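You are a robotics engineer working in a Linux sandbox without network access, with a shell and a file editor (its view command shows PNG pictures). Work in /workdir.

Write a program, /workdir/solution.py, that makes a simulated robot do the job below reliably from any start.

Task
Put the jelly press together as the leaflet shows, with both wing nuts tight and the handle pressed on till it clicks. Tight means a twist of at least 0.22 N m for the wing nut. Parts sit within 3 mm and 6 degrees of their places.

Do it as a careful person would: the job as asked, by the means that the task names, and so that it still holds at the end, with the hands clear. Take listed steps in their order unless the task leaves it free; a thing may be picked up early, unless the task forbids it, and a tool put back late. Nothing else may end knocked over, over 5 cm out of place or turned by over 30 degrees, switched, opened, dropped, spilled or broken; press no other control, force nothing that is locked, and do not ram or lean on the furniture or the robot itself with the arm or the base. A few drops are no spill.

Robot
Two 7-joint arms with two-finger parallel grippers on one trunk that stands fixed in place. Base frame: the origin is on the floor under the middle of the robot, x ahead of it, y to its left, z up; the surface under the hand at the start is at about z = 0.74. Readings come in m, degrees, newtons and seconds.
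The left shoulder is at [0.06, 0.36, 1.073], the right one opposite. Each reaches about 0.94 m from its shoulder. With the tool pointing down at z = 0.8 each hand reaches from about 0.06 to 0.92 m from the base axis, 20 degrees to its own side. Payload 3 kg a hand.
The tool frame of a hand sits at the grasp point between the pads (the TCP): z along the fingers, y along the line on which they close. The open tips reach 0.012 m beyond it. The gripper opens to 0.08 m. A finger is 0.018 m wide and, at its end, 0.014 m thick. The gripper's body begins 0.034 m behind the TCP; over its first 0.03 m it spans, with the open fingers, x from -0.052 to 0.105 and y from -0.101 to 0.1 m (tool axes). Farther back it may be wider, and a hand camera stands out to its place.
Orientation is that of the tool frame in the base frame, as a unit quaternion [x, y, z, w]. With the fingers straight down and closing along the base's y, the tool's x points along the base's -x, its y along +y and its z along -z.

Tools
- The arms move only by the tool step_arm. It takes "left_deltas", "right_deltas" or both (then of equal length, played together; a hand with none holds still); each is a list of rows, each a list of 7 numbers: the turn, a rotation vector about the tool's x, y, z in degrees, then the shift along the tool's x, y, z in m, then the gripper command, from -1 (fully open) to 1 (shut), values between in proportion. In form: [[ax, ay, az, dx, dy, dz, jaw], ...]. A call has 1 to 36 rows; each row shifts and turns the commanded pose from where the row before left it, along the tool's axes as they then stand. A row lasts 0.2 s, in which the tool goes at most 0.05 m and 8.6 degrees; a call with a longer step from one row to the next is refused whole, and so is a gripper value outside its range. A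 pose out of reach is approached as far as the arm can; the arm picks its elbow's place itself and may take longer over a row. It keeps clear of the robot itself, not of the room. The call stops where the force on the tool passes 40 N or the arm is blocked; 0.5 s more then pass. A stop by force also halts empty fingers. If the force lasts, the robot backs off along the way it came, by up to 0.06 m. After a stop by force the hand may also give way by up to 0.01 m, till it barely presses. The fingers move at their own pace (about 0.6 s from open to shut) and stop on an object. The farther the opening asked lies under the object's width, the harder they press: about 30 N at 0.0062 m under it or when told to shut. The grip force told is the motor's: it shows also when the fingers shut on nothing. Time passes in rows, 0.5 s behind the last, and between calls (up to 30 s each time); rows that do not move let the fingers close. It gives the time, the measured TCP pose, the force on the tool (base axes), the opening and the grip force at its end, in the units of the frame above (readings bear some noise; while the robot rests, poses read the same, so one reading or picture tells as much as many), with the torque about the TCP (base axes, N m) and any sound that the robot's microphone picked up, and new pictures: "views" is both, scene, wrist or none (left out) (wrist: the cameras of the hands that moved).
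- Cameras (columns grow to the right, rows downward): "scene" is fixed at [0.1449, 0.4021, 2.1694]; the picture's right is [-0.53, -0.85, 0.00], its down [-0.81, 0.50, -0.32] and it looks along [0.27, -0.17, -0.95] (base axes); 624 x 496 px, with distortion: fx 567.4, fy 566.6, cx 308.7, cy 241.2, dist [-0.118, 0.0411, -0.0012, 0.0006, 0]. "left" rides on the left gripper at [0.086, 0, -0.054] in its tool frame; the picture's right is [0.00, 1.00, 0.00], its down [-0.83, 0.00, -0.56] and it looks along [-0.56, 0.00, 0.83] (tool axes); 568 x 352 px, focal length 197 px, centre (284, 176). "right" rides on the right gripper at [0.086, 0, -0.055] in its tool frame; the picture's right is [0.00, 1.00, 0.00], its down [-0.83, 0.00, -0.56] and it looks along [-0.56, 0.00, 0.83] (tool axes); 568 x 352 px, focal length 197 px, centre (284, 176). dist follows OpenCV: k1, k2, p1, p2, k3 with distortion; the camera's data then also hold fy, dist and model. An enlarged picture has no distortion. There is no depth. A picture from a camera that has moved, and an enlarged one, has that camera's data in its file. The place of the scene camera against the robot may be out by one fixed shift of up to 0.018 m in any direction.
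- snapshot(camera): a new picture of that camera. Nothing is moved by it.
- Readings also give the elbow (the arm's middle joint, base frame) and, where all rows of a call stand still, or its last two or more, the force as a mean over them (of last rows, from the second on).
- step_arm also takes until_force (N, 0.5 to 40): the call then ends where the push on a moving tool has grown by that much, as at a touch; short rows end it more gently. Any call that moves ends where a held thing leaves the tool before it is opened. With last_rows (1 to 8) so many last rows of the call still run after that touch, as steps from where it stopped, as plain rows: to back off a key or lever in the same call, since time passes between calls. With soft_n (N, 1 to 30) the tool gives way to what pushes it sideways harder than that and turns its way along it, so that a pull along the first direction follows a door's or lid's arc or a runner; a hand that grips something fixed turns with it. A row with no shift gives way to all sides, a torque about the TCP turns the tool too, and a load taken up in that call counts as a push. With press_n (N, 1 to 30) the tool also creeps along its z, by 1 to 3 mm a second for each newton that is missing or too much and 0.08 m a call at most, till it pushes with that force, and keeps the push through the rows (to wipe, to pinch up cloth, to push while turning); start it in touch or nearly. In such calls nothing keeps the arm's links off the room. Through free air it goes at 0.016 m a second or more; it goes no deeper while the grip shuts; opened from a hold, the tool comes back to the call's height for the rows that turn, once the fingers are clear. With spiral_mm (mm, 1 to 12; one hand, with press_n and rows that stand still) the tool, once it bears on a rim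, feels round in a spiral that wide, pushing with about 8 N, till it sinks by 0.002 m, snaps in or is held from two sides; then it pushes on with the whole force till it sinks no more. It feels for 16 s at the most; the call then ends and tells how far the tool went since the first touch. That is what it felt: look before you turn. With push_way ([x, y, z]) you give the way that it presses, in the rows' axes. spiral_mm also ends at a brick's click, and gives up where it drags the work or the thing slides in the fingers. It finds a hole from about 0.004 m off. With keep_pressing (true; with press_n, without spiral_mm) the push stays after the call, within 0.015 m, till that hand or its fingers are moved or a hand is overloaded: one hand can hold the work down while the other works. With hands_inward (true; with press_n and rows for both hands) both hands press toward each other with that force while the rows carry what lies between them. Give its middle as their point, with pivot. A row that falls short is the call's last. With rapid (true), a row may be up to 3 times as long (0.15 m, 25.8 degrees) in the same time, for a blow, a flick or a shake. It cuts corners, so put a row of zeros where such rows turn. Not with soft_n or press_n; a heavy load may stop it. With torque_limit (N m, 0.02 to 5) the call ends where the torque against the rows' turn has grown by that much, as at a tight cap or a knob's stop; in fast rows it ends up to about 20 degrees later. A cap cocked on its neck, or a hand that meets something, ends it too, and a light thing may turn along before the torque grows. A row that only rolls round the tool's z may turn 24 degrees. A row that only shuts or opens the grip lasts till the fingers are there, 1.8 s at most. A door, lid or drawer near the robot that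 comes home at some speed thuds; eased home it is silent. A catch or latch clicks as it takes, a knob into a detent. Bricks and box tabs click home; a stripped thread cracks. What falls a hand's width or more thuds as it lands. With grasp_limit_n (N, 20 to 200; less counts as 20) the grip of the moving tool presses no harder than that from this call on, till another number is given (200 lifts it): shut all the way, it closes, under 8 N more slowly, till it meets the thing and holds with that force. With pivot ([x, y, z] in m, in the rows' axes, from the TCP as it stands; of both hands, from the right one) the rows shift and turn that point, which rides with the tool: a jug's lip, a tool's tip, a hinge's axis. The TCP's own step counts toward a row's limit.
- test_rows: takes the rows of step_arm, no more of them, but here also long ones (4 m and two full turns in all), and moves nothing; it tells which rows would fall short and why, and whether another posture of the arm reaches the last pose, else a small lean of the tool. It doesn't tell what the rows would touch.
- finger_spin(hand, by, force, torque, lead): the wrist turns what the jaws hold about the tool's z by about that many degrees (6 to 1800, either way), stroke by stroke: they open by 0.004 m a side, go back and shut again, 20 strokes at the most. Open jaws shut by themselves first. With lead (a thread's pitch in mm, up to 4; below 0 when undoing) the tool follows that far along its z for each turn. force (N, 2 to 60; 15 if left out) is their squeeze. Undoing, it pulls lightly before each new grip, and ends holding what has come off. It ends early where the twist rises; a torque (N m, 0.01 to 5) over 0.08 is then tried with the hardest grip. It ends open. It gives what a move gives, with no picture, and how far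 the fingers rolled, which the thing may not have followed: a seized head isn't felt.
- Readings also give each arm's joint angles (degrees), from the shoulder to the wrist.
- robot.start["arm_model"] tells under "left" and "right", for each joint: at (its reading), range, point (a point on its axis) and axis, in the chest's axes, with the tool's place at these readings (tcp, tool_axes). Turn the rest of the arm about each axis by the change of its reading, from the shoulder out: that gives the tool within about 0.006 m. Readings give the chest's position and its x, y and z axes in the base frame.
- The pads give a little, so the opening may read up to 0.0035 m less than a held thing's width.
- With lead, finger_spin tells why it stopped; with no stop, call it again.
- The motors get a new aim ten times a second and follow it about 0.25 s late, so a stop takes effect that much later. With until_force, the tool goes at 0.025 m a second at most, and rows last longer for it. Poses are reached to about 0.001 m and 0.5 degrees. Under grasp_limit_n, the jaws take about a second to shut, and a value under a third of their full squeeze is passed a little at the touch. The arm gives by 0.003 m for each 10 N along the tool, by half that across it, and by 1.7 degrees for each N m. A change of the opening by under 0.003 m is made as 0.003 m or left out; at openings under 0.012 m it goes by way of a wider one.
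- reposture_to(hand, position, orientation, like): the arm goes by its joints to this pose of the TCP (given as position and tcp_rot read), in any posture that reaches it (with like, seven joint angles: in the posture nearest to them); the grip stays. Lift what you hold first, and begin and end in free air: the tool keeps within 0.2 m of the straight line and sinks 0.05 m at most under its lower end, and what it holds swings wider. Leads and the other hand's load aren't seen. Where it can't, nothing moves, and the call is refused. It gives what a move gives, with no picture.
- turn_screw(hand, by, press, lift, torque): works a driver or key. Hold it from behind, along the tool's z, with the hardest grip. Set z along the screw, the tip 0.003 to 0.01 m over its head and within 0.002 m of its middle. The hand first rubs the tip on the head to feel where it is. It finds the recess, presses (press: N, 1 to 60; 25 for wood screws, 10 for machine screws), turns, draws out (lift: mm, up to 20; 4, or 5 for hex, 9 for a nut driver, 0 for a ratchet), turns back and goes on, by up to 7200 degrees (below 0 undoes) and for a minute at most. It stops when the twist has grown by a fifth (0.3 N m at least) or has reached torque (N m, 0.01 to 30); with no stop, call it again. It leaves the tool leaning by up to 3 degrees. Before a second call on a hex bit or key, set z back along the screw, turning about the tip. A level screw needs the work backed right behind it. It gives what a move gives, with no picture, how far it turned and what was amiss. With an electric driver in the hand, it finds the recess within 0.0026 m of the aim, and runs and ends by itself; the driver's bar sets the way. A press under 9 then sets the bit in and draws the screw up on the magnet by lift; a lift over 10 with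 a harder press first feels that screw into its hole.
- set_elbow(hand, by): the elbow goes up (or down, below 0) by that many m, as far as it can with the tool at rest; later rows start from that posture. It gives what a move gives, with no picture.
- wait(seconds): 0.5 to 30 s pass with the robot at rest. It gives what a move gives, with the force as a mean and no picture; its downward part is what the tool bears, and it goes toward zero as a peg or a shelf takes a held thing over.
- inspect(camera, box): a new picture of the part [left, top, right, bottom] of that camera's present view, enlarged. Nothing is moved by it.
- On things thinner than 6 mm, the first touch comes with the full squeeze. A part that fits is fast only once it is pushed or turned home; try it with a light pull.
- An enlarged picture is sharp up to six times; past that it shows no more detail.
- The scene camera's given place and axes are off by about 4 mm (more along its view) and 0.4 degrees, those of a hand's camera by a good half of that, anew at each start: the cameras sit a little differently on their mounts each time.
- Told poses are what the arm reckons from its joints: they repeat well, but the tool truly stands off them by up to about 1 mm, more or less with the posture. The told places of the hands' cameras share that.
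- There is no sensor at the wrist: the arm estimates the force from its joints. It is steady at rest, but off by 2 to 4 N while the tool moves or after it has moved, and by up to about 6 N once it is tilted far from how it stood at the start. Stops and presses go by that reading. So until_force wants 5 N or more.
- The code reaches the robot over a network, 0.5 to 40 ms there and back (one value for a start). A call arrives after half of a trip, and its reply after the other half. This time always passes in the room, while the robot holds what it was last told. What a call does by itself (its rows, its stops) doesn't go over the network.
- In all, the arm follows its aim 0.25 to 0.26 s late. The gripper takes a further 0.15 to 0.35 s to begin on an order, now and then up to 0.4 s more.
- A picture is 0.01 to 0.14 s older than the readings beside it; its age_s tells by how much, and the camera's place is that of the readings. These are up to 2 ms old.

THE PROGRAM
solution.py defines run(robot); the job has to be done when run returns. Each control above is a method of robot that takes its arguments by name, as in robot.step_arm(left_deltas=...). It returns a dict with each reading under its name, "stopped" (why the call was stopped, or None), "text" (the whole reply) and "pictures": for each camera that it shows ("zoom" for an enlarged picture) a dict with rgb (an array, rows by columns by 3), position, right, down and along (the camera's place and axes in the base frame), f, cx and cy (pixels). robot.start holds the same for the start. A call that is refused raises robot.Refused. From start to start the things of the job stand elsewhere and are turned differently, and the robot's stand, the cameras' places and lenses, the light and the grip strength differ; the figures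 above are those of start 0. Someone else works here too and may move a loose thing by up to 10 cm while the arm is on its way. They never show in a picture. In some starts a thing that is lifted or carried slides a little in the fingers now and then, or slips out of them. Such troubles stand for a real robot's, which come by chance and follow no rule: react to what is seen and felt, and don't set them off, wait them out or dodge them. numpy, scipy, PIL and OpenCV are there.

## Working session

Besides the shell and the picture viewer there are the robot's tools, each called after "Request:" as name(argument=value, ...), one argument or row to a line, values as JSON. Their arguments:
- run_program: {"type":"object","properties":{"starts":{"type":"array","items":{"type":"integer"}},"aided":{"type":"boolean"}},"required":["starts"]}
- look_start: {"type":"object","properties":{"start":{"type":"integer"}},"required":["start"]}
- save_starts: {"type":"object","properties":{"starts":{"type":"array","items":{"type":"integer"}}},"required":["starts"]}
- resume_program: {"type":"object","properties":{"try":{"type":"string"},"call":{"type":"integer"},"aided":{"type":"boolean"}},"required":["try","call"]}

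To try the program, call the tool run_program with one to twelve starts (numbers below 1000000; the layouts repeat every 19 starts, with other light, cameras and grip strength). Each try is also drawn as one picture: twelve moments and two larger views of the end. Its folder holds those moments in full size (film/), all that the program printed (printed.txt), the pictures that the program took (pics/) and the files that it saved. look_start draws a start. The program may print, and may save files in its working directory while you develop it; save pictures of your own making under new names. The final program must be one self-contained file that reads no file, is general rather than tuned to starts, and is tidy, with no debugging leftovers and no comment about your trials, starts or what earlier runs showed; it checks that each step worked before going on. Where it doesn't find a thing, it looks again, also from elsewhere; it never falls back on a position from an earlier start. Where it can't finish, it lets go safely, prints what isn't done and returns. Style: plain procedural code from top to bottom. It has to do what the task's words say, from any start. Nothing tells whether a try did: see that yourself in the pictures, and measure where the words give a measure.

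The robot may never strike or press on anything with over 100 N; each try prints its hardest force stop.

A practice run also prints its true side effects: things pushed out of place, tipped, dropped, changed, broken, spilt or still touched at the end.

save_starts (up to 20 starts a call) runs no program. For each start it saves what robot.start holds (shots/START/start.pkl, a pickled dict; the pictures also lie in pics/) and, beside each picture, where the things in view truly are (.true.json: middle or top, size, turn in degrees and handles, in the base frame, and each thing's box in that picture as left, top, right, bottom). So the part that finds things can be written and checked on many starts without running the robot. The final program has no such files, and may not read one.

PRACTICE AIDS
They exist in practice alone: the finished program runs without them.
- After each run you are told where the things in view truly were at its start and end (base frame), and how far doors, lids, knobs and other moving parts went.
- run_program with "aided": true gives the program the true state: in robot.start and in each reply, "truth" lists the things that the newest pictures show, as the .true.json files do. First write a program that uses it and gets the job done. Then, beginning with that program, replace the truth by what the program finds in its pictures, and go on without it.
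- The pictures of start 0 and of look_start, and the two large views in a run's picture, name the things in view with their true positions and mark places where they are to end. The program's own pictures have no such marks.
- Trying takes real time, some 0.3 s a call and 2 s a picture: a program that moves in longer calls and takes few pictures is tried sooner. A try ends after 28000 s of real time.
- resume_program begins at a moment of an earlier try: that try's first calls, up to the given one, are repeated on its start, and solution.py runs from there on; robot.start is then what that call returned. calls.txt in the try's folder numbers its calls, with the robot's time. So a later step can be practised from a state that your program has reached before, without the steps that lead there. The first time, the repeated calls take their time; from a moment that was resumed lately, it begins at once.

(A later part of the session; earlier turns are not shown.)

```bash
cd /workdir; cat parts/h_move.py parts/i_look.py
```

```text
# ---------------------------------------------------------------- moving

class Setback(Exception):
    """Something didn't work and has to be looked at again."""


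def tool_pose(job, arm):
    axes = Rotation.from_quat(job.now[arm.side + "_tcp_rot"]).as_matrix()
    return frame(job.now[arm.side + "_position"] + axes @ arm.pivot, axes)


def joint_angles(job, arm):
    return np.array(job.now[arm.side + "_joint angles"])


def grip_force(job, arm):
    return job.now[arm.side + "_grip_force"]


def upright_torque(job, arm):
    return job.now[arm.side + "_torque"][2]


def opening(job, arm):
    return job.now[arm.side + "_width"]


def command(job, arm, control, **arguments):
    """Calls a control that moves an arm, and keeps track of what its hand holds."""
    job.now.update(control(**arguments))
    trace(job, arm, control, arguments)  #DEV
    job.sounds += [line for line in job.now["text"].splitlines() if line.startswith("heard")]
    if arm.load:
        arm.load.pose = tool_pose(job, arm) @ arm.grip
        if opening(job, arm) < 0.001:
            lost, arm.load, arm.aim = arm.load, None, None
            lost.pose, lost.found, lost.fell = lost.origin, False, tool_pose(job, arm)
            raise Setback(f"the {lost.kind.name} slipped out of the fingers")
    return job.now["stopped"]


def play(job, arm, rows, **options):
    return command(job, arm, job.robot.step_arm, **{arm.side + "_deltas": rows}, pivot=arm.pivot.tolist(), views="none", **options)


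def slide_to(job, arm, goal, step=0.03, **options):
    """Moves the tool straight to a pose. Gives the reason if it was stopped."""
    here = tool_pose(job, arm)
    if arm.aim is not None:  # rows go on from the last aim, round which the readings scatter
        here = arm.aim @ to_pose(to_twist(inverse(arm.aim) @ here) / 3)
    way = to_twist(inverse(here) @ goal)
    count = min(36, math.ceil(max(np.linalg.norm(way[:3]) / step, np.linalg.norm(way[3:]) / 7, 1)))
    rows = [[*way[3:] / count, *apply(turn(*-way[3:] * k / count), way[:3] / count), arm.jaw] for k in range(count)]
    stop = play(job, arm, np.array(rows).tolist(), **options)
    arm.aim = None if stop or apart(tool_pose(job, arm), goal)[0] > 0.004 else goal
    return stop


def go_to(job, arm, goal, step=0.03, **options):
    stop = slide_to(job, arm, goal, step, **options)
    distance, angle = apart(tool_pose(job, arm), goal)
    if stop or distance > 0.008 or angle > 6:
        raise Setback(f"the {arm.side} hand didn't get through")


def rise(job, arm, height, step=0.02):
    go_to(job, arm, shift(z=height) @ tool_pose(job, arm), step)


def wrist_angle(job, arm):
    """How far the last joint is from the middle of its range, counted about the tool's z."""
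    return (joint_angles(job, arm)[6] - arm.limits[6].mean()) * round(arm.axes[6] @ arm.tool[:3, 2])


def roll(job, arm, angle, step=8.5, **options):
    """Turns the tool about its z. Gives the reason if it was stopped."""
    count = min(36, math.ceil(abs(angle) / step + 0.001))
    stop = play(job, arm, [[0, 0, float(np.clip(angle / count, -8.5, 8.5)), 0, 0, 0, arm.jaw]] * count, **options)
    arm.aim = None if stop or arm.aim is None else arm.aim @ turn(z=angle)
    return stop


def set_jaws(job, arm, width, force=200):
    arm.jaw = float(np.clip(1 - width / 0.04, -1, 1))
    for _ in range(2):
        if not play(job, arm, [[0, 0, 0, 0, 0, 0, arm.jaw]], grasp_limit_n=force):
            break


def swing_to(job, arm, angles):
    """Goes to some joint angles. Where the robot won't, the tool goes the same way and leaves the elbow to it."""
    poses, arm.aim = chain(arm, np.linspace(joint_angles(job, arm), angles, 5)[1:])[0], None
    try:
        if command(job, arm, job.robot.reposture_to, hand=arm.side, position=poses[-1, :3, 3].tolist(), like=angles.tolist(),
                   orientation=Rotation.from_matrix(poses[-1, :3, :3]).as_quat().tolist()):
            raise Setback(f"the {arm.side} arm was stopped on its way")
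    except job.robot.Refused:
        say("  REFUSED", angles, poses[-1])  #DEV
        for pose in poses:
            go_to(job, arm, pose)


def travel(job, arm, goal, down=True):
    """Goes up, across and down to a pose, with the other arm out of the way."""
    for other in job.arms:
        if other is not arm and apart(tool_pose(job, other), other.park)[0] > 0.03:
            travel_alone(job, other, other.park, True)
    job.goal = arm, goal
    travel_alone(job, arm, goal, down)


def travel_alone(job, arm, goal, down):
    first, *stops = route(job, arm, goal)
    height = chain(arm, first[None])[0][0, 2, 3] - tool_pose(job, arm)[2, 3]
    if height > 0.004:
        rise(job, arm, height)
    for angles in stops:
        swing_to(job, arm, angles)
    if down and apart(tool_pose(job, arm), goal)[0] > 0.004:
        go_to(job, arm, goal)


# ---------------------------------------------------------------- looking

SURE, PLAIN = 1.12, 1.55  # scores in whole pictures: the thing is there, and its pose is beyond doubt
CLEAR = 9  # the score on loose edges from which a fallen thing is there
FAIR, SHARP = 0.55, 0.8  # supports in an enlarged picture: the thing is there, and no other pose need be tried
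VANTAGES = [[(0.39, 0.36, 1.19, 0), (0.42, 0.02, 1.19, 0)],
            [(0.55, 0.45, 1.17, -40), (0.58, 0.12, 1.17, 30)],
            [(0.36, 0.56, 1.17, 0), (0.62, 0.30, 1.15, -85)]]


def make_things():
    """A thing that sits in another has that one as its host, and a seat in the host's frame.

    origin: the pose from which it was last taken. fell: the pose near which it was lost. glimpse: where its colour showed last."""
    kinds = make_kinds()
    things = [SimpleNamespace(kind=kinds[name], shape=kinds[name].shape, pose=None, found=False, host=None, seat=None,
                              rests=[], origin=None, fell=None, glimpse=None)
              for name in ["base", "leaflet", "rack", "pan", "beam", "rest", "ram", "hoop", "cup", "handle", "nut", "nut"]
              + ["stave"] * 8]
    for stave, seat in zip(things[-8:], RACK_SEATS):
        stave.host, stave.seat = things[2], seat
    return things


def named(job, *names):
    return [thing for thing in job.things if thing.kind.name in names]


def group(job, host):
    return [host] + [thing for thing in job.things if thing.host is host]


def is_loose(job, thing):
    return thing.host is None and not any(arm.load is thing for arm in job.arms)


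def joined(things):
    """One shape of things of a group, in the frame of their host."""
    return mesh(*[(apply(np.eye(4) if thing.host is None else thing.seat, thing.shape.points), thing.shape.faces,
                   thing.shape.colours) for thing in things])


def note(job, host, pose):
    """Notes where a thing is, with all that sits in it."""
    for thing in group(job, host):
        thing.pose, thing.found = pose if thing is host else pose @ thing.seat, True


def cover_of(job, but):
    return triangles([thing for thing in job.things if thing.found and not any(thing is other for other in but)])


def corners_of(things):
    return np.vstack([apply(thing.pose, thing.shape.points) for thing in things])


def take_picture(job, arm, points, margin):
    """A picture by a hand's camera, enlarged round some points if they are given."""
    tool = tool_pose(job, arm)
    if points is None:
        picture = job.robot.snapshot(camera=arm.side)["pictures"][arm.side]
    else:
        lens = arm.lens
        pixels, depths = project(lens, apply(inverse(tool @ lens.camera @ arm.mount @ inverse(lens.camera)), points))
        low, high = np.clip([pixels.min(0), pixels.max(0)], 0, lens.size)
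        half = lens.size / 2 * np.clip(np.max((high - low + 2 * margin * lens.focus / depths.mean()) / lens.size), 0.17, 1)
        middle = np.clip((low + high) / 2, half, lens.size - half)
        picture = job.robot.inspect(camera=arm.side, box=np.r_[middle - half, middle + half].round(1).tolist())["pictures"]["zoom"]
    picture = {**picture, "position": picture["position"] + tool[:3, :3] @ arm.pivot}
    view = make_view(picture, arm.mount, tool, opening(job, arm))
    keep(job, arm, picture, view)  #DEV
    return view


def look(job, arm, points=None, margin=0.012):
    """A picture with its colours sorted out. A camera's first one is of the whole table, and sets its white."""
    view = take_picture(job, arm, points, margin)
    if arm.white is None:
        arm.white = table_colour(view)
    view.odds = colour_odds(view, arm.white)
    return view


def calibrate(job, arm):
    """Finds a camera's true place on its hand."""
    tool = tool_pose(job, arm)
    mount, support = camera_mount(take_picture(job, arm, apply(tool, pad_lines().reshape(-1, 3)), 0.02), tool)
    say(arm.side, "mount", mount[:3, 3] * 1000, support)  #DEV
    arm.mount = arm.mount @ mount
    arm.calibrated = support > 0.85


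def hunches(job, views, thing):
    if thing.kind.name == "leaflet":
        return leaflet_guesses(views)
    beam, = named(job, "beam")
    if thing.kind.name == "rest" and beam.found:
        return [shift(*beam.pose[:2, 3], TABLE) @ turn(z=heading(beam.pose[:, 0]))]
    return [] if thing.pose is None else [thing.pose]


def locate(job, arm, views):
    """Checks that the things are where they were, and searches for the others. An arm takes a second look at doubtful parts."""
    hosts = [thing for thing in job.things if is_loose(job, thing)]
    for thing in [thing for thing in hosts if thing.found]:
        members = group(job, thing)
        match = judge(views, joined(members), thing.kind, thing.pose, cover_of(job, members))
        if match.score < SURE:
            for member in members:
                member.found = False
        elif apart(match.pose, thing.pose)[0] > 0.003:
            note(job, thing, match.pose)
    for thing in [thing for thing in hosts if not thing.found]:
        shape, cover = joined(group(job, thing)), cover_of(job, [])
        match = search(views, shape, thing.kind, cover, job.outline, hunches(job, views, thing))
        say("search", thing.kind.name, match.score, match.support, match.pose)  #DEV
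        if thing.kind.grasps and 0 < match.score < PLAIN:
            view = look(job, arm, apply(match.pose, shape.points), 0.03)
            match = max(match, search([view], shape, thing.kind, cover, job.outline, [match.pose]), key=lambda match: match.score)
            say("  zoomed", match.score, match.support, match.pose)  #DEV
        thing.glimpse = match.pose if match.score > 0.8 else None
        if match.score > (SURE if thing.kind.grasps else 0.8):
            note(job, thing, match.pose)


def hunt(job, thing, spot, yaw):
    """Looks closely from three sides for a thing that may have fallen near a spot. Tells whether it is there."""
    arm = min([arm for arm in job.arms if not arm.load], key=lambda arm: np.linalg.norm(arm.shoulder - spot))
    out = (spot - arm.shoulder)[:2]
    over = shift(*arm.shoulder[:2], 1.08) @ turn(z=heading(out)) @ shift(np.clip(np.linalg.norm(out), 0.36, 0.68)) @ turn(z=yaw)
    views = []
    for x, y in ((0.02, -0.09), (-0.07, 0), (0.02, 0.09)):
        travel(job, arm, over @ shift(x, y) @ DOWN)
        views.append(look(job, arm, ring_at([spot[:2]], TABLE), 0.14))
    known = [other for other in job.things if other.found and other is not thing]
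    for host in [other for other in known if is_loose(job, other) and np.linalg.norm((other.pose[:3, 3] - spot)[:2]) < 0.2]:
        match = judge(views, joined(group(job, host)), host.kind, host.pose, cover_of(job, [thing] + group(job, host)))
        if match.support > SHARP:
            note(job, host, match.pose)
    for view in views:
        view.loose = loose_edges(view, known, job.outline)
    guesses = [pose @ turn(x, y) for pose in (thing.pose, thing.origin) if pose is not None
               for x in (0, -12, 12) for y in (0, -12, 12)]
    match = search_fallen(views, thing.kind, known, height_maps(job, thing)[0], spot, guesses)
    say("hunt", thing.kind.name, match.score, match.support, match.pose, " ".join(str(view.number) for view in views))  #DEV
    if match.score < CLEAR or match.support < 0.65:
        sketch(job, views[1:2], "hunt_" + thing.kind.name)  #DEV
        return False
    note(job, thing, match.pose)
    thing.fell = match.pose
    sketch(job, views[1:2], "hunt_" + thing.kind.name)  #DEV
    return True


def survey(job, wanted):
    """Looks over the table from more and more places till the wanted things are found."""
    views, arms = [], [arm for arm in job.arms if not arm.load]
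    for places, side in zip(VANTAGES, (0, 70, -70)):
        for arm in arms:
            set_jaws(job, arm, 0.08)
            for x, y, z, yaw in places:
                travel(job, arm, shift(x, y * arm.sign, z) @ turn(z=yaw * arm.sign) @ DOWN)
                if not arm.calibrated:
                    calibrate(job, arm)
                views.append(look(job, arm))
        if job.outline is None:
            job.outline = cv2.convexHull(np.float32(np.vstack([table_outline(view) for view in views])))[:, 0]
        locate(job, arms[-1], views)
        sketch(job, views, "survey")  #DEV
        for thing in wanted:
            if thing.kind.grasps and is_loose(job, thing) and (thing.fell is not None or not thing.found):
                clues = [thing.pose if thing.found else thing.glimpse, thing.pose if thing.fell is None else thing.fell]
                if not any(hunt(job, thing, clue[:3, 3], side) for clue in clues if clue is not None):
                    thing.found &= places is VANTAGES[-1]  # a doubtful find waits for the other views
        if all(thing.found for thing in wanted):
            return


def look_at(job, arm, thing):
    """Finds a thing exactly from close by."""
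    host = thing.host or thing
    members = group(job, host)
    shape, cover = joined(members), cover_of(job, members)
    view = look(job, arm, corners_of(members), 0.02)
    match = best_match([view], shape, host.kind, [host.pose], cover)
    say("look_at", thing.kind.name, match.score, match.support, delta(host.pose, match.pose))  #DEV
    for error in () if host.fell is None else (0.002, 0.006):  # it may lean on something
        pose, support = fit([view], shape, host.pose, cover, [0.003, 0.003, 0.002, 2, 2, 3], error)
        if support > match.support:
            match.pose, match.support = pose, support
            say("  leaning", match.support, delta(host.pose, match.pose))  #DEV
    if match.support < SHARP:
        other = search([view], shape, host.kind, cover, job.outline, [match.pose])
        if other.score > SURE and other.support > match.support + 0.05:
            match = other
        say("  again", match.score, match.support, delta(host.pose, match.pose))  #DEV
    if match.support < 0.62 and host.fell is not None:
        raise Setback(f"the {thing.kind.name} isn't as it was")
    if match.support < FAIR:
        view = look(job, arm)
        match = search([view], shape, host.kind, cover, job.outline)
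        say("  wide", match.score, match.support, match.pose)  #DEV
        if match.score < SURE:
            raise Setback(f"the {thing.kind.name} isn't where it was")
    ray, sunk = view.eye - match.pose[:3, 3], TABLE - 0.001 - apply(match.pose, shape.points)[:, 2].min()
    note(job, host, shift(*ray / ray[2] * max(0, sunk)) @ match.pose)  # one picture tells little of the depth
    if thing.host:
        thing.pose, support = fit([view], thing.shape, thing.pose, cover_of(job, [thing]), [0.001, 0.001, 0.0003, 0.3, 0.3, 1], 0.001)
        say("  own", support, delta(host.pose @ thing.seat, thing.pose))  #DEV
        if support < 0.5:
            thing.host, thing.found, thing.fell = None, False, thing.pose
            raise Setback(f"the {thing.kind.name} isn't in the {host.kind.name}")
    sketch(job, [view], "look_" + thing.kind.name)  #DEV
```

```bash
cd /workdir; sed -n 1,470p solution.py
```

```text
"""Puts the jelly press together: cup, pan, staves, hoop, ram, beam, wing nuts, handle."""
import copy
import itertools
import math
from types import SimpleNamespace

import cv2
import numpy as np
from scipy.spatial import ConvexHull
from scipy.spatial.transform import Rotation

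MM = 0.001
TABLE = 0.74


# ---------------------------------------------------------------- poses (4 x 4 matrices)

def shift(x=0.0, y=0.0, z=0.0):
    pose = np.eye(4)
    pose[:3, 3] = x, y, z
    return pose


def turn(x=0.0, y=0.0, z=0.0):
    """A turn by a rotation vector in degrees."""
    pose = np.eye(4)
    pose[:3, :3] = cv2.Rodrigues(np.radians([x, y, z]))[0]
    return pose


def frame(position, axes):
    """The pose at a position whose axes are nearest to the columns given."""
    left, _, right = np.linalg.svd(axes)
    pose = shift(*position)
    pose[:3, :3] = left @ right
    return pose


def inverse(pose):
    result = np.eye(4)
    result[:3, :3] = pose[:3, :3].T
    result[:3, 3] = -pose[:3, :3].T @ pose[:3, 3]
    return result


def apply(pose, points):
    return np.asarray(points) @ pose[:3, :3].T + pose[:3, 3]


def carried(poses, points):
    """Where some points of a frame are at many poses of it."""
    return points @ poses[:, :3, :3].transpose(0, 2, 1) + poses[:, None, :3, 3]


def to_pose(twist):
    """The pose of six numbers: shift in m, rotation vector in degrees."""
    return shift(*twist[:3]) @ turn(*twist[3:])


def to_twist(pose):
    return np.r_[pose[:3, 3], np.degrees(Rotation.from_matrix(pose[:3, :3]).as_rotvec())]


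def apart(first, second):
    """Distance (m) and angle (degrees) between two poses."""
    twist = to_twist(inverse(first) @ second)
    return np.linalg.norm(twist[:3]), np.linalg.norm(twist[3:])


def heading(vector):
    return math.degrees(math.atan2(vector[1], vector[0]))


def tilt(pose):
    """How far the z axis of a pose leans from straight up, in degrees."""
    return math.degrees(math.acos(np.clip(pose[2, 2], -1, 1)))


# ---------------------------------------------------------------- shapes (sizes in mm)

def loft(rings, colour, pose=np.eye(4), hollow=False):
    """A solid through rings of equally many corners. A hollow one joins its last ring to its first."""
    rings = np.array(rings, float)
    count, corners = rings.shape[:2]
    index = np.arange(count * corners).reshape(count, corners)
    lower = index if hollow else index[:-1]
    upper = np.roll(index, -1, 0)[:len(lower)]
    lower_next, upper_next = np.roll(lower, -1, 1), np.roll(upper, -1, 1)
    faces = [np.stack(face, -1).reshape(-1, 3) for face in ((lower, lower_next, upper_next), (lower, upper_next, upper))]
    if not hollow:
        fan = np.array([[0, k, k + 1] for k in range(1, corners - 1)])
        faces += [index[0][fan[:, ::-1]], index[-1][fan]]
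    return apply(pose, rings.reshape(-1, 3) * MM), np.vstack(faces), colour


def circle(radius, x=0.0, y=0.0, sides=48):
    angles = (np.arange(sides) + 0.5) * 2 * np.pi / sides
    return np.c_[x + radius * np.cos(angles), y + radius * np.sin(angles)]


def ring_at(outline, z):
    return np.c_[outline, np.full(len(outline), z)]


def lathe(profile, colour, pose=np.eye(4), sides=48, hollow=False):
    """A round solid of (radius, height) pairs."""
    return loft([ring_at(circle(radius, sides=sides), z) for radius, z in profile], colour, pose, hollow)


def block(profile, colour, pose=np.eye(4), hollow=False):
    """A square-edged solid of (half length, half width, height) triples."""
    return loft([[(x, -y, z), (x, y, z), (-x, y, z), (-x, -y, z)] for x, y, z in profile], colour, pose, hollow)


def slab(discs, profile, colour, pose=np.eye(4)):
    """A plate round some (radius, x, y) discs, of (inset, height) pairs."""
    def outline(inset):
        return np.vstack([circle(radius - inset, x, y, 40) for radius, x, y in discs])
    corners = ConvexHull(outline(0)).vertices
    return loft([ring_at(outline(inset)[corners], z) for inset, z in profile], colour, pose)


def mesh(*solids):
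    """Joins solids, and lists the edges that can show in a picture with the faces on both their sides."""
    starts = np.cumsum([0] + [len(solid[0]) for solid in solids])
    points = np.vstack([solid[0] for solid in solids])
    faces = np.vstack([solid[1] + start for solid, start in zip(solids, starts)])
    colours = np.concatenate([np.broadcast_to(solid[2], len(solid[1])) for solid in solids])
    normals = np.cross(points[faces[:, 1]] - points[faces[:, 0]], points[faces[:, 2]] - points[faces[:, 0]])
    areas = np.linalg.norm(normals, axis=1) / 2
    normals /= 2 * areas[:, None] + 1e-18
    sides = np.sort(np.stack([faces, np.roll(faces, -1, 1)], -1).reshape(-1, 2), 1)
    order = np.lexsort(sides.T)
    edges, beside = sides[order[::2]], (order // 3).reshape(-1, 2)
    bend = np.sum(normals[beside[:, 0]] * normals[beside[:, 1]], 1)
    real = bend < 0.9999
    return SimpleNamespace(points=points, faces=faces, colours=colours, normals=normals, areas=areas,
                           edges=edges[real], beside=beside[real], sharp=bend[real] < 0.85)


def skin(shape, spacing):
    """Points scattered over the faces of a shape."""
    random, count = np.random.default_rng(0), int(shape.areas.sum() / spacing ** 2)
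    faces = shape.faces[random.choice(len(shape.faces), count, p=shape.areas / shape.areas.sum())]
    return np.sum(random.dirichlet([1, 1, 1], (count, 1)).transpose(0, 2, 1) * shape.points[faces], 1)


def base_shape():
    """Origin under the platform's middle, x along the posts, the cup's seat toward -y."""
    solids = [slab([(25, 95, 0), (25, -95, 0), (38, 0, -118), (72, 0, 0)], [(0, 0), (0, 9), (1, 10)], "green"),
              lathe([(31.8, 10), (31.8, 16), (29.5, 16), (27.5, 14), (27.5, 10)], "green", shift(y=-0.118), hollow=True),
              lathe([(40, 10), (40, 56)], "green", sides=24),
              lathe([(83, 56), (83, 62.5), (81.5, 64)], "green", sides=72)]
    for side in (-1, 1):
        post = shift(side * 0.095)
        solids += [lathe([(14, 10), (14, 20), (10, 24)], "green", post, 24),
                   lathe([(8, 24), (8, 198)], "steel", post, 24),
                   lathe([(3.9, 198), (3.9, 223), (2.9, 224)], "steel", post, 24)]
        solids += [lathe([(3, 64), (3, 72), (0.8, 75)], "steel", shift(side * x, y), 12)
                   for x, y in ((0.0171, -0.077), (0.0559, 0.0559))]
    return mesh(*solids)


def cup_shape():
    return mesh(lathe([(27, 0), (27, 42), (23.7, 42), (23.7, 3)], "cream", hollow=True), lathe([(26, 0.5), (26, 3)], "cream"),
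                lathe([(27, 42), (27, 46), (23.7, 46), (23.7, 42)], "blue", hollow=True))


def pan_shape():
    """The spout points to -y."""
    solids = [lathe([(75, 0), (75, 24), (72, 24), (72, 4)], "grey", sides=72, hollow=True),
              lathe([(73, 0.5), (73, 4)], "grey", sides=24),
              lathe([(61, 4), (61, 15), (60, 16), (53, 13.7)], "grey", sides=72),
              block([(11.7, 14.5, 0), (11.7, 14.5, 4)], "grey", shift(y=-0.0875))]
    solids += [block([(1.5, 14.5, 0), (1.5, 14.5, 22)], "grey", shift(x, -0.0875)) for x in (-0.0117, 0.0117)]
    solids += [block([(5.9, 9.9, 16), (4.3, 8.3, 14.4)], "grey", turn(z=angle) @ shift(0.047), hollow=True)
               for angle in range(0, 360, 45)]
    return mesh(*solids)


def stave_shape():
    """Origin on top of the tenon, x through the thickness."""
    return mesh(block([(3, 7, -11), (4, 8, -10), (4, 8, 0)], "wood"),
                block([(6.8, 14.5, 0), (6.8, 14.5, 64)], "wood"),
                block([(4, 14.5, 64), (4, 14.5, 81.2), (1.2, 11.7, 84)], "wood"))


def hoop_shape():
    profile = [(54.6, 0), (54.6, 16), (52.6, 16), (51.6, 15), (51.6, 1), (52.6, 0)]
    return mesh(lathe([(flat / math.cos(math.pi / 8), z) for flat, z in profile], "black", sides=8, hollow=True))


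def ram_shape():
    return mesh(lathe([(39.2, 0), (39.2, 11), (38.2, 12)], "brown"), lathe([(12.1, 12), (12.1, 91.3)], "brown", sides=32),
                lathe([(12.1, 91.3), (12.1, 94.3), (11.1, 95.3)], "steel", sides=32))


def beam_shape():
    """Origin on the underside, x along the beam."""
    def outline(inset):
        angles = np.radians(np.linspace(-87.6, 87.6, 13))
        half = np.vstack([np.c_[95 + (13 - inset) * np.cos(angles), (13 - inset) * np.sin(angles)], [0, 17 - inset]])
        return np.vstack([half, -half])
    return mesh(loft([ring_at(outline(0), 0), ring_at(outline(0), 15), ring_at(outline(1), 16)], "green"),
                *[lathe([(4.3, -0.05), (4.3, 16.05)], "green", shift(x), 24) for x in (-0.095, 0.095)],
                lathe([(14, 16), (14, 25.5), (13, 26.5)], "brass", sides=32),
                lathe([(6.35, -18), (6.35, 50.5), (7.5, 50.6), (7.5, 51.5)], "steel", sides=32),
                block([(4.5, 4.5, 51.5), (4.5, 4.5, 63.8), (3.3, 3.3, 65)], "steel"))


def nut_shape():
    """The wings lie along x."""
    wing = np.array([(6.8, 1.8), (15.1, 3.8), (20.7, 10.4), (20.8, 19.2), (17.9, 21.6), (11.9, 21.2), (6.9, 12.4)])
    return mesh(lathe([(9, 0), (9, 12.2), (8.3, 12.9), (4.35, 12.9), (4.35, 0)], "brass", sides=32, hollow=True),
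                *[loft([ring_at(wing, -2.6), ring_at(wing, 2.6)], "brass", turn(z=angle) @ turn(x=90)) for angle in (0, 180)])


def handle_shape():
    """The bar lies along x."""
    return mesh(lathe([(14, 0), (14, 25), (11, 28)], "red", sides=32),
                lathe([(4.9, -58), (6.4, -56.5), (6.4, 56.5), (4.9, 58)], "red", shift(z=0.02) @ turn(y=90), 24))


def board(x, y, corner, height):
    return slab([(corner, a * (x - corner), b * (y - corner)) for a in (-1, 1) for b in (-1, 1)], [(0, 0), (0, height)], "wood")


RACK_SEATS = [shift(x, y, 0.018) for y in (-0.093, -0.031, 0.031, 0.093) for x in (-0.03, 0.03)]


def rack_shape():
    return mesh(board(50.5, 118, 5.6, 18), *[block([(4.7, 8.8, -1), (4.7, 8.8, 0.05)], "wood", seat) for seat in RACK_SEATS])


def rest_shape():
    return mesh(board(80, 28, 4, 4), *[block([(8, 28, 4), (8, 28, 30)], "wood", shift(x)) for x in (-0.06, 0.06)])


def leaflet_shape():
    """A tent card that faces -x, with the origin in the middle of its front edge."""
    return mesh(loft([[(142 * up, -210, 263 * up), (241 - 98 * up, -210, 263 * up), (241 - 98 * up, 210, 263 * up),
                       (142 * up, 210, 263 * up)] for up in np.linspace(0, 1, 45)], "paper"))


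def hand_shape(width):
    """What of the hand its own camera sees, a little too large."""
    inner = width / 2 / MM
    finger = [[(x, inner + near, z), (x, inner + far, z), (-x, inner + far, z), (-x, inner + near, z)]
              for x, near, far, z in ((13, 9, 30, -36), (12, 8, 27, -24), (10, 4, 15, -7), (10, -0.7, 15, -6.5), (10, -0.7, 15, 12))]
    return mesh(loft(finger, "hand"), loft(finger, "hand", turn(z=180)), block([(21, 101, -100), (21, 101, -32)], "hand"))


def pad_lines():
    """The edges of the open black pads that stand out against the fingers and the room."""
    lines = np.array([[(8.5, 41.5, 10.1), (8.5, 47, 10.1)], [(8.5, 49.2, 7), (8.5, 49.2, -4.2)],
                      [(-8.5, 42.3, -5.15), (-8.5, 46, -5.15)], [(7.5, 47.95, -5.15), (-7.5, 47.95, -5.15)]])
    return np.vstack([lines, lines * [1, -1, 1]]) * MM


# ---------------------------------------------------------------- the arms

DOWN = turn(y=180)


def make_arm(start, side):
    """The kinematic chain of one arm, in the base frame."""
    model = start["arm_model"][side]
    chest = shift(*start["chest position"])
    chest[:3, :3] = np.array(start["chest axes"]).T
    axes = np.array(model["axis"]) / np.linalg.norm(model["axis"], axis=1, keepdims=True)
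    screws = np.zeros((7, 4, 4))
    screws[:, :3, :3] = np.cross(np.eye(3), axes[:, None])
    screws[:, :3, 3] = np.cross(model["point"], axes)
    limits = np.array(model["range"]) + [8, -8]
    limits[6] += [-5, 5]
    limits[0, 1] = 63  # the elbow short of the trunk
    limits[3, 0] = 40  # short of the stretched elbow
    limits[5, 0] = 8  # short of the stretched wrist
    sign = 1 if side == "left" else -1
    return SimpleNamespace(side=side, sign=sign, chest=chest, axes=axes, screws=screws, limits=limits,
                           points=np.array(model["point"]), zero=np.array(model["at"]),
                           tool=frame(model["tcp"], np.array(model["tool_axes"]).T), shoulder=apply(chest, model["point"][0]),
                           park=shift(0.33, 0.62 * sign, 1.15) @ turn(z=45 * sign) @ DOWN,
                           lens=None, mount=np.eye(4), calibrated=False, white=None, pivot=np.zeros(3),
                           aim=None, jaw=-1.0, load=None, grasp=None, grip=None)


def chain(arm, angles):
    """Tool poses, joint places and joint axes for rows of joint angles."""
    link = np.tile(arm.chest, (len(angles), 1, 1))
    points, axes = [], []
    for k, screw in enumerate(arm.screws):
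        points.append(link[:, :3, :3] @ arm.points[k] + link[:, :3, 3])
        axes.append(link[:, :3, :3] @ arm.axes[k])
        change = np.radians(angles[:, k] - arm.zero[k])[:, None, None]
        link = link @ (np.eye(4) + np.sin(change) * screw + (1 - np.cos(change)) * (screw @ screw))
    return link @ arm.tool, np.stack(points, 1), np.stack(axes, 1)


def solve(arm, goals, seeds=None):
    """Joint angles with the elbow up that come nearest to some tool poses, and which of them get there."""
    if seeds is None:
        out = goals[:, :3, 3] - 0.2 * goals[:, :3, 2] - arm.shoulder
        swing = np.degrees(np.arctan2(out[:, 1], out[:, 0]))
        yaw = np.degrees(np.arctan2(-goals[:, 0, 1] - goals[:, 1, 0], goals[:, 1, 1] - goals[:, 0, 0]))
        seeds = np.tile([0.0, 15, 0, 110, 0, 65, 0], (len(goals), 1))
        seeds[:, 0] = -arm.sign * swing
        seeds[:, 6] = (arm.sign * (yaw - swing) + 225) % 360 - 225
    angles = np.array(seeds, float)
    for step in range(30):
        tools, points, axes = chain(arm, angles)
        spin = Rotation.from_matrix(goals[:, :3, :3] @ tools[:, :3, :3].transpose(0, 2, 1)).as_rotvec()
        error = np.c_[goals[:, :3, 3] - tools[:, :3, 3], 0.3 * spin][..., None]
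        rates = np.concatenate([np.cross(axes, tools[:, None, :3, 3] - points), 0.3 * axes], 2)
        pull = np.zeros((len(goals), 7, 1))
        pull[:, 2, 0] = -np.radians(angles[:, 2]) * 0.5 * (step < 12)
        back = rates.transpose(0, 2, 1)
        change = pull + rates @ np.linalg.solve(back @ rates + 0.001 * np.eye(6), error - back @ pull)
        change = np.degrees(change[..., 0])
        change /= np.maximum(1, np.abs(change).max(1, keepdims=True) / 20)
        angles = np.clip(angles + change, *arm.limits.T)
    return angles, (np.linalg.norm(error[..., 0], axis=1) < 0.001) & (np.abs(angles[:, 2]) < 50)


# ---------------------------------------------------------------- fitting shapes to pictures

def make_view(picture, mount, tool, width):
    camera = frame(picture["position"], np.c_[picture["right"], picture["down"], picture["along"]]) @ mount
    hand = hand_shape(width)
    return SimpleNamespace(rgb=picture["rgb"], smooth=cv2.GaussianBlur(picture["rgb"].astype(np.float32), (0, 0), 0.8),
                           camera=camera, eye=camera[:3, 3], focus=picture["f"], size=np.array(picture["rgb"].shape[1::-1]),
                           centre=np.array([picture["cx"], picture["cy"]]) - 0.5, hand=apply(tool, hand.points)[hand.faces])


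def project(view, points):
    """Pixels of points, and their depths."""
    seen = (points - view.eye) @ view.camera[:3, :3]
    return seen[..., :2] / np.maximum(seen[..., 2:], 0.005) * view.focus + view.centre, seen[..., 2]


def in_picture(view, pixels, border=3):
    return ((pixels > border) & (pixels < view.size - 1 - border)).all(-1)


def triangles(things):
    return np.vstack([apply(thing.pose, thing.shape.points)[thing.shape.faces] for thing in things] + [np.zeros((0, 3, 3))])


def hidden(view, points, cover):
    """Which points lie behind some of the triangles."""
    if not len(points):
        return np.zeros(0, bool)
    pixels, corners = project(view, points)[0], project(view, cover)[0]
    cover = cover[((corners.max(1) > pixels.min(0)) & (corners.min(1) < pixels.max(0))).all(1)] - view.eye
    weights = np.linalg.inv(cover[np.linalg.det(cover) < -1e-13]).astype(np.float32)
    rays = points - view.eye
    rays = (rays * (1 - 0.0004 / np.linalg.norm(rays, axis=1, keepdims=True))).astype(np.float32)
    a, b, c = (rays @ weights[:, :, k].T for k in range(3))
    return ((a > 0) & (b > 0) & (c > 0) & (a + b + c > 1)).any(1)


def points_along(view, lines, spacing):
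    """Points on lines, some pixels apart in the picture, and the lines' normals there."""
    ends, depths = project(view, lines)
    good = (depths > 0.02).all(1)
    lines, ends = lines[good], ends[good]
    steps = ends[:, 1] - ends[:, 0]
    lengths = np.linalg.norm(steps, axis=1)
    marks = np.r_[0, np.cumsum(lengths)]
    places = np.arange(spacing / 2, marks[-1], spacing)
    k = np.searchsorted(marks, places) - 1
    points = lines[k, 0] + (lines[k, 1] - lines[k, 0]) * ((places - marks[k]) / lengths[k])[:, None]
    good = in_picture(view, project(view, points)[0])
    return points[good], (steps[k, ::-1] * [1, -1] / lengths[k, None])[good]


def edge_points(view, shape, pose, cover, spacing=4):
    """Points on the outline and the creases of a shape that nothing hides."""
    corners = apply(pose, shape.points)
    facing = np.sum((apply(inverse(pose), view.eye) - shape.points[shape.faces[:, 0]]) * shape.normals, 1) > 0
    one, other = facing[shape.beside].T
    points, normals = points_along(view, corners[shape.edges[(one != other) | (one & shape.sharp)]], spacing)
    free = ~hidden(view, points, np.vstack([corners[shape.faces[facing]], view.hand, cover]))
    return points[free], normals[free]


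def edges_across(view, pixels, normals, reach):
    """Offsets and strengths of the picture's edges along the normals."""
    offsets = np.arange(-reach - 1, reach + 1.01, 0.5)
    line = pixels[:, None] + offsets[:, None] * normals[:, None]
    profile = np.mean([cv2.remap(view.smooth, (line + aside * normals[:, None, ::-1] * [-1, 1]).astype(np.float32), None,
                                 cv2.INTER_LINEAR, borderMode=cv2.BORDER_REPLICATE) for aside in (-1.5, 0, 1.5)], 0)
    slope = np.linalg.norm(profile[:, 2:] - profile[:, :-2], axis=2)
    before, here, after = slope[:, :-2], slope[:, 1:-1], slope[:, 2:]
    peak = (here > before) & (here >= after)
    offsets = offsets[2:-2] + 0.25 * (before - after) / np.minimum(before - 2 * here + after, -1e-6)
    return np.where(peak, offsets, 0), np.where(peak, np.clip((here - 2) / 15, 0, 1), 0)


def align(views, outline, pose, spread, blurs):
    """Moves a pose till the points that outline(view, pose) gives lie on edges of the pictures.

    spread: six columns of shifts and turns in the base axes by which it may be out.
    blurs: the reach in pixels, round by round. Gives the pose and the share of the points that found an edge."""
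    first, moved, support = pose, np.zeros(6), 0.0
    for blur in blurs:
        rates, offsets, strengths = [], [], []
        for view in views:
            points, normals = outline(view, pose)
            if len(points) < 8:
                continue
            pixels, depths = project(view, points)
            slant = -np.sum(normals * (pixels - view.centre), 1)
            gradient = np.c_[normals * view.focus, slant] / depths[:, None] @ view.camera[:3, :3].T
            rates.append(np.c_[gradient, np.radians(np.cross(points - pose[:3, 3], gradient))] @ spread)
            found = edges_across(view, pixels, normals, max(3, 3 * blur))
            offsets.append(found[0])
            strengths.append(found[1])
        if not rates:
            return first, 0.0
        rates, offsets, strengths, step = np.vstack(rates), np.vstack(offsets), np.vstack(strengths), np.zeros(6)
        for _ in range(8):
            votes = strengths * np.exp(-0.5 * ((offsets - (rates @ step)[:, None]) / blur) ** 2)
            total = votes.sum(1)
            weighted = rates.T * total / (total + 0.15) / (6 * blur ** 2)
            step = np.linalg.solve(weighted @ rates + np.eye(6), weighted @ ((votes * offsets).sum(1) / (total + 1e-9)) - moved)
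        moved += step
        support = np.mean(total > 0.15)
        twist = spread @ moved
        pose = shift(*(first[:3, 3] + twist[:3])) @ turn(*twist[3:]) @ frame((0, 0, 0), first[:3, :3])
    return pose, support


def fit(views, shape, pose, cover, spread, error, pivot=None):
    """Fits a shape whose outline may be out by about error (m). The spread is in the axes of the pivot, if there is one."""
    pivot = shift(*pose[:3, 3]) if pivot is None else pivot
    rigid = inverse(pivot) @ pose
    scale = max(view.focus / np.linalg.norm(pose[:3, 3] - view.eye) for view in views)
    blurs = np.geomspace(np.clip(error * scale, 2, 24), 1, 7)
    pivot, support = align(views, lambda view, at: edge_points(view, shape, at @ rigid, cover), pivot,
                           np.kron(np.eye(2), pivot[:3, :3]) * spread, [*blurs, 1])
    return pivot @ rigid, support


def camera_mount(view, tool):
    """How a hand's camera sits off its told place, from where it sees the open pads."""
    lines = apply(tool, pad_lines())
    points, normals = points_along(view, lines, 3)
    middles = apply(tool, np.sign(apply(inverse(tool), points)[:, 1:2]) * [0, 0.044, 0] + [0.002, 0, -0.001])
    outward = 3 * normals * np.sign(np.sum((project(view, points)[0] - project(view, middles)[0]) * normals, 1))[:, None]
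    offsets = np.mgrid[-7:7.1:0.5, -7:7.1:0.5, -6:6.1:1.5].reshape(3, -1).T * MM
    pixels = project(view, points + (offsets @ view.camera[:3, :3].T)[:, None])[0]
    shade = np.log(view.smooth.mean(2) + 10)
    outside, inside = (cv2.remap(shade, np.float32(pixels + way * outward), None, cv2.INTER_LINEAR) for way in (1, -1))
    rough = view.camera @ shift(*offsets[np.argmax((outside - inside).mean(1))])
    seen = apply(inverse(view.camera), lines)
    pose, support = align([view], lambda _, at: points_along(view, apply(at, seen), 2), rough,
                          np.diag([0.002] * 3 + [0.02] * 3), [2, 1.5, 1, 1])
    return inverse(pose) @ view.camera, support


# ---------------------------------------------------------------- finding things by their colours

# Logarithms against the table top's colour (red over green, blue over green, brightness): in shade, in light, scatter.
COLOURS = {"table": ((0.02, -0.07, -0.65), (-0.02, 0.03, 0.25), 0.03),
           "green": ((-0.30, -0.06, -1.20), (-0.50, -0.04, -0.55), 0.10),
           "grey": ((-0.05, 0.09, -1.00), (-0.04, 0.14, 0.15), 0.04),
           "paper": ((-0.04, 0.08, -0.05), (-0.04, 0.13, 0.40), 0.035),
           "blue": ((-0.40, 0.60, -0.70), (-0.09, 0.26, -0.40), 0.07),
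           "wood": ((0.26, -0.38, -0.90), (0.11, -0.17, 0.10), 0.05),
```

```bash
cd /workdir; sed -n 470,720p solution.py
```

```text
           "wood": ((0.26, -0.38, -0.90), (0.11, -0.17, 0.10), 0.05),
           "black": ((0.02, -0.04, -1.90), (0.01, -0.04, -0.90), 0.07),
           "brown": ((0.30, -0.21, -1.30), (0.25, -0.14, -0.40), 0.05),
           "brass": ((0.24, -0.85, -1.20), (0.10, -0.42, -0.30), 0.08),
           "red": ((0.85, 0.01, -0.80), (0.40, 0.00, -0.45), 0.08)}


def on_level(view, pixels, height):
    """Where the rays through some pixels meet a level plane."""
    rays = np.c_[(np.reshape(pixels, (-1, 2)) - view.centre) / view.focus, np.ones(np.size(pixels) // 2)] @ view.camera[:3, :3].T
    return view.eye + rays * (height - view.eye[2]) / np.minimum(rays[:, 2:], -0.05)


def table_colour(view):
    """The commonest colour of what lies ahead of the robot at the table's height."""
    grid = np.mgrid[0.45:0.8:0.01, -0.5:0.5:0.01].reshape(2, -1).T
    pixels = project(view, np.c_[grid, np.full(len(grid), TABLE)])[0]
    columns, rows = pixels[in_picture(view, pixels)].astype(int).T
    return np.median(view.smooth[rows, columns], 0)


def colour_odds(view, white):
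    """For each colour, how likely each pixel shows it."""
    logs = np.log((view.rgb + np.float32(20)) / (white + 20))
    tones = np.dstack([logs[..., 0] - logs[..., 1], logs[..., 2] - logs[..., 1], logs.mean(2) / 4])
    odds = {}
    for name, (shade, light, scatter) in COLOURS.items():
        shade, light = np.float32([shade, light]) * np.float32([1, 1, 0.25])
        share = np.clip((tones - shade) @ (light - shade) / np.sum((light - shade) ** 2), 0, 1)
        odds[name] = np.exp(-0.5 * np.sum((tones - shade - share[..., None] * (light - shade)) ** 2, 2) / scatter ** 2)
    total = sum(odds.values()) + 0.02
    odds["grey"] = odds["grey"] + odds["paper"]  # grey metal glares white
    return {name: odd / total for name, odd in odds.items()}


def table_outline(view):
    """Corners of the stretch of table top that a picture shows."""
    mask = cv2.morphologyEx(np.uint8(view.odds["table"] + view.odds["paper"] > 0.7), cv2.MORPH_OPEN, np.ones((7, 7)))
    patches = cv2.findContours(mask, cv2.RETR_EXTERNAL, cv2.CHAIN_APPROX_NONE)[0]
    corners = on_level(view, max(patches, key=cv2.contourArea), TABLE)[:, :2]
    near = corners[corners[:, 0] < 0.9]
    return np.vstack([near, near * [0, 1] + [1.1, 0]])


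def paint(view, cover, values=None):
    """A picture of triangles with their values, the near ones on top."""
    canvas = np.zeros(view.size[::-1], np.uint8)
    pixels, depths = project(view, cover)
    shown = np.nonzero((np.linalg.det(cover - view.eye) < 0) & (depths > 0.005).all(1))[0]
    corners = np.round(pixels * 16).astype(np.int32)
    for k in shown[np.argsort(-depths[shown].mean(1))]:
        cv2.fillConvexPoly(canvas, corners[k], 1 if values is None else int(values[k]), cv2.LINE_8, 4)
    return canvas


def patch_and_border(view, shape, pose, colour):
    """The pixels that a shape's colour should fill, and a band round them."""
    patch = paint(view, apply(pose, shape.points)[shape.faces], shape.colours == colour)
    return patch > 0, cv2.dilate(patch, np.ones((9, 9))) > patch


def likeness(view, shape, pose, colour, cover):
    """How much more of its colour the picture has on a shape than beside it, and the share of it that is in sight."""
    patch, border = patch_and_border(view, shape, pose, colour)
    if not patch.any():
        return 0.0, 0.0
    sight = in_picture(view, project(view, apply(pose, shape.points))[0]).mean()
    nearer = np.linalg.norm(cover.mean(1) - view.eye, axis=1) < np.linalg.norm(pose[:3, 3] - view.eye)
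    free = paint(view, np.vstack([cover[nearer], view.hand])) == 0
    odds = view.odds[colour]
    inside, beside = (odds[mask & free].sum() / ((mask & free).sum() + 1) for mask in (patch, border))
    return inside - beside, sight * (patch & free).sum() / patch.sum()


def slide(view, odds, shape, colour, pose, reach):
    """Slides a shape over the table by up to reach pixels to where it matches its colour best. Gives score and pose."""
    patch, border = patch_and_border(view, shape, pose, colour)
    if not patch.any():
        return 0.0, pose
    left, top, width, height = cv2.boundingRect(border.astype(np.uint8))
    kernel = np.float32(patch / patch.sum() - border / (border.sum() + 1))[top:top + height, left:left + width]
    window = np.pad(odds, reach, constant_values=0.3)[top:top + height + 2 * reach, left:left + width + 2 * reach]
    _, score, _, best = cv2.minMaxLoc(cv2.matchTemplate(window, kernel, cv2.TM_CCORR))
    middle = np.array([left + width / 2, top + height / 2])
    before, after = on_level(view, [middle, middle + best - reach], apply(pose, shape.points)[:, 2].mean())
    return score, shift(*(after - before)) @ pose


def best_of(found, count):
    return sorted(found, key=lambda guess: -guess[0])[:count]


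def guesses(view, odds, shape, colour, rest, yaws):
    """Scores and poses of the ways in which a shape could lie on the table at some rest to give the patches of its colour."""
    mask = cv2.morphologyEx((odds > 0.4).astype(np.uint8), cv2.MORPH_CLOSE, np.ones((5, 5)))
    _, _, stats, centres = cv2.connectedComponentsWithStats(mask)
    keyed = shape.colours == colour
    middle = np.average(shape.points[shape.faces[keyed]].mean(1), 0, shape.areas[keyed])
    found = []
    for blob in 1 + np.argsort(-stats[1:, cv2.CC_STAT_AREA])[:4]:
        poses = [turn(z=yaw) @ rest for yaw in yaws]
        poses = [shift(*(on_level(view, centres[blob], TABLE + apply(pose, middle)[2])[0] - apply(pose, middle))) @ pose
                 for pose in poses]
        if 0 < patch_and_border(view, shape, poses[0], colour)[0].sum() < 6 * stats[blob, cv2.CC_STAT_AREA]:
            reach = int(np.clip(stats[blob, 2:4].max() / 2, 6, 60))
            found += [slide(view, odds, shape, colour, pose, reach) for pose in poses]
    for _ in range(2):
        found = [slide(view, odds, shape, colour, pose, 15) for _, pose in best_of(found, 6)]
    return best_of(found, 3)


def leaflet_guesses(views):
    """The poses at which the leaflet's front would have the most paper inside its rim and the least outside."""
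    grid = np.mgrid[0.6:1.1:0.012, -0.6:0.7:0.015, -32:33:4].reshape(3, -1).T
    poses = np.tile(np.eye(4), (len(grid), 1, 1))
    poses[:, :3, :3] = Rotation.from_euler("z", grid[:, 2], degrees=True).as_matrix()
    poses[:, :3, 3] = ring_at(grid[:, :2], TABLE)
    scores = np.zeros(len(grid))
    for inset in (0.008, -0.008):
        rim = [(y, inset) for y in np.linspace(-0.19, 0.19, 12)]
        rim += [(side * (0.21 - inset), up) for side in (-1, 1) for up in np.linspace(0.02, 0.2, 6)]
        points = carried(poses, np.array([(0.475 * up, y, 0.88 * max(up, 0)) for y, up in rim]))
        for view in views:
            columns, rows = np.clip(project(view, points)[0].round().astype(int), 0, view.size - 1).T
            scores += np.sign(inset) * cv2.blur(view.odds["paper"], (3, 3))[rows, columns].mean(0)
    return list(poses[np.argsort(-scores)[:4]])


def judge(views, shape, kind, pose, cover):
    """Fits a thing that rests near a pose. Its score adds up how well its edges (support) and its colour match the pictures."""
    for error in (0.006, 0.002):
        pose, support = fit(views, shape, pose, cover, [0.02, 0.02, *kind.play, 10], error)
    scores, sights = np.array([likeness(view, shape, pose, kind.colour, cover) for view in views]).T
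    return SimpleNamespace(pose=pose, support=support, score=support + scores @ sights / (sights.sum() + 0.05),
                           edges=sum(len(edge_points(view, shape, pose, cover)[0]) for view in views))


def best_match(views, shape, kind, poses, cover):
    """The best fit near some poses. Between it and the poses that look much like it, the edges that match decide."""
    if not poses:
        return SimpleNamespace(pose=None, support=0.0, score=0.0)
    best = max((judge(views, shape, kind, pose, cover) for pose in poses), key=lambda match: match.score)
    for _ in range(3):
        before, best = best, max([best] + [judge(views, shape, kind, best.pose @ other, cover) for other in kind.lookalikes],
                                 key=lambda match: match.edges * (match.support - 0.45))
        if best is before:
            break
    return best


def table_mask(view, outline):
    corners, depths = project(view, ring_at(np.vstack(np.linspace(outline, np.roll(outline, 1, 0), 40)), TABLE))
    return cv2.fillConvexPoly(np.zeros(view.size[::-1], np.uint8), cv2.convexHull(corners[depths > 0.03].astype(np.int32)), 1)


def unexplained(view, colour, cover, outline):
    """The odds of a colour on the table, apart from the things that are known."""
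    known = cv2.dilate(paint(view, np.vstack([cover, view.hand])), np.ones((5, 5)))
    return np.float32(np.where(known, 0.3, view.odds[colour] * table_mask(view, outline)))


def search(views, shape, kind, cover, outline, hunches=()):
    """The best fit to the pictures, on the table apart from the other things or near a hunch."""
    poses, odds = [*hunches], [unexplained(view, kind.colour, cover, outline) for view in views]
    for rest, yaws in kind.rests:
        found = [guess for view, odd in zip(views, odds) for guess in guesses(view, odd, shape, kind.colour, rest, yaws)]
        poses += [pose for _, pose in best_of(found, 2 + 4 // len(kind.rests))]
    return best_match(views, shape, kind, poses, cover)


# ---------------------------------------------------------------- finding fallen things by their edges

REACH = 36  # how many pixels a shape slides at the most
SLANTS = np.array([turn(x, y) for x in range(-28, 29, 4) for y in range(-28, 29, 4)])


def edge_cells(view, points, normals):
    """Which of eight directions, which row and which column some edge points have."""
    columns, rows = project(view, points)[0].round().astype(int).T
    return np.round(np.arctan2(normals[:, 1], normals[:, 0]) * 8 / np.pi).astype(int) % 8, rows, columns


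def loose_edges(view, things, outline):
    """By direction, how near each pixel is to a sharp edge that belongs to none of some things. With a blank border."""
    known = np.zeros((8, *view.size[::-1]), np.uint8)
    known[:] = paint(view, np.vstack([view.hand, triangles([thing for thing in things if thing.kind.name == "leaflet"])]))
    known |= 1 - cv2.dilate(table_mask(view, outline), np.ones((61, 61)))
    for thing in things:
        cover = triangles([other for other in things if other is not thing])
        known[edge_cells(view, *edge_points(view, thing.shape, thing.pose, cover, 1))] = 1
    logs, layers = np.log(view.rgb + np.float32(20)), []
    for k in range(8):
        across, along, _ = apply(turn(z=-22.5 * k), np.mgrid[-8:9, -8:9, :1].T[0]).transpose(2, 0, 1)
        kernels = [across * np.exp(-(across / width) ** 2 - (along / 4.5) ** 2) for width in (1.4, 4)]
        fine, coarse = (np.linalg.norm(cv2.filter2D(logs, -1, kernel / np.sum(kernel * across)), axis=2) for kernel in kernels)
        free = cv2.dilate(known[k] | known[k - 1] | known[k - 7], np.ones((5, 5))) == 0
        strength = cv2.dilate(np.clip((fine - coarse - 0.008) / 0.025, 0, 1) * free, np.ones((2, 2)))
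        layers.append(np.pad(cv2.blur(strength, (4, 4), anchor=(1, 1)), REACH))
    return np.array(layers)


def slide_on_edges(view, shape, pose, reach, cover=np.zeros((0, 3, 3))):
    """Slides a shape by up to reach pixels to where it lies best on loose edges. Gives score and pose."""
    points, normals = edge_points(view, shape, pose, cover, 5)
    if len(points) < 8:
        return 0.0, pose
    stride = 1 + reach // 10
    windows = np.lib.stride_tricks.sliding_window_view(view.loose[:, REACH - reach:, REACH - reach:], (2 * reach + 1,) * 2, (1, 2))
    _, votes, _, best = cv2.minMaxLoc(windows[..., ::stride, ::stride][edge_cells(view, points, normals)].sum(0))
    middle = project(view, points.mean(0))[0]
    before, after = on_level(view, [middle, middle + np.array(best) * stride - reach], points[:, 2].mean())
    return (votes - 0.2 * len(points)) / math.sqrt(len(points)), shift(*(after - before)) @ pose


def laid(view, pose, points, heights):
    """The pose in which a shape comes to rest on a height map while it keeps its place in a picture."""
    for _ in range(2):
        middle = apply(pose, points).mean(0)
        poses = shift(*middle) @ SLANTS @ shift(*-middle) @ pose
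        lifts = -headroom(heights, carried(poses, points))
        best = np.argmin(lifts + 0.012 * np.arccos(SLANTS[:, 2, 2]))
        moved = shift(*(view.eye - middle) / (view.eye - middle)[2] * lifts[best])
        pose = moved @ pose
    return moved @ poses[best]


def distinct(found, points):
    """The best few of some scored poses that put a shape's points in different places."""
    kept = []
    for _, pose in best_of(found, 400):
        if len(kept) < 8 and all(np.abs(apply(pose - other, points)).max() > 0.008 for other in kept):
            kept.append(pose)
    return kept


def search_fallen(views, kind, known, heights, spot, hunches):
    """The best fit to the loose edges round a spot, at any slant and also on top of the known things."""
    shape, cover = kind.shape, triangles(known)
    points = skin(shape, math.sqrt(shape.areas.sum() / 300))
    grounds = [np.where(heights < TABLE + top, heights, TABLE) for top in (0, 0.035, 0.1)]
    tiles = ring_at(spot[:2] + np.mgrid[-2:3, -2:3].reshape(2, -1).T * 0.06, 0)
    tiles[:, 2] = -headroom(grounds[-1], tiles[:, None])

    def score(pose):
        return sum(slide_on_edges(view, shape, pose, 0, cover)[0] for view in views)

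    poses, matches = [*hunches], []
    for view, (rest, yaws) in itertools.product(views, kind.rests + kind.upsets):
        found = [slide_on_edges(view, shape, shift(*tile) @ turn(z=yaw) @ rest, REACH) for tile in tiles for yaw in yaws]
        poses += [slide_on_edges(view, shape, laid(view, pose, points, ground), 6)[1]
                  for pose in distinct(found, points) for ground in grounds]
```

```bash
cd /workdir; cp -r parts tmp/parts_043; cp solution.py tmp/solution_043_final.py; grep -n -i "dev\b\|say(\|sketch\|checkpoint\|trace(\|keep(" solution.py | head
```

```text
(no output)
```

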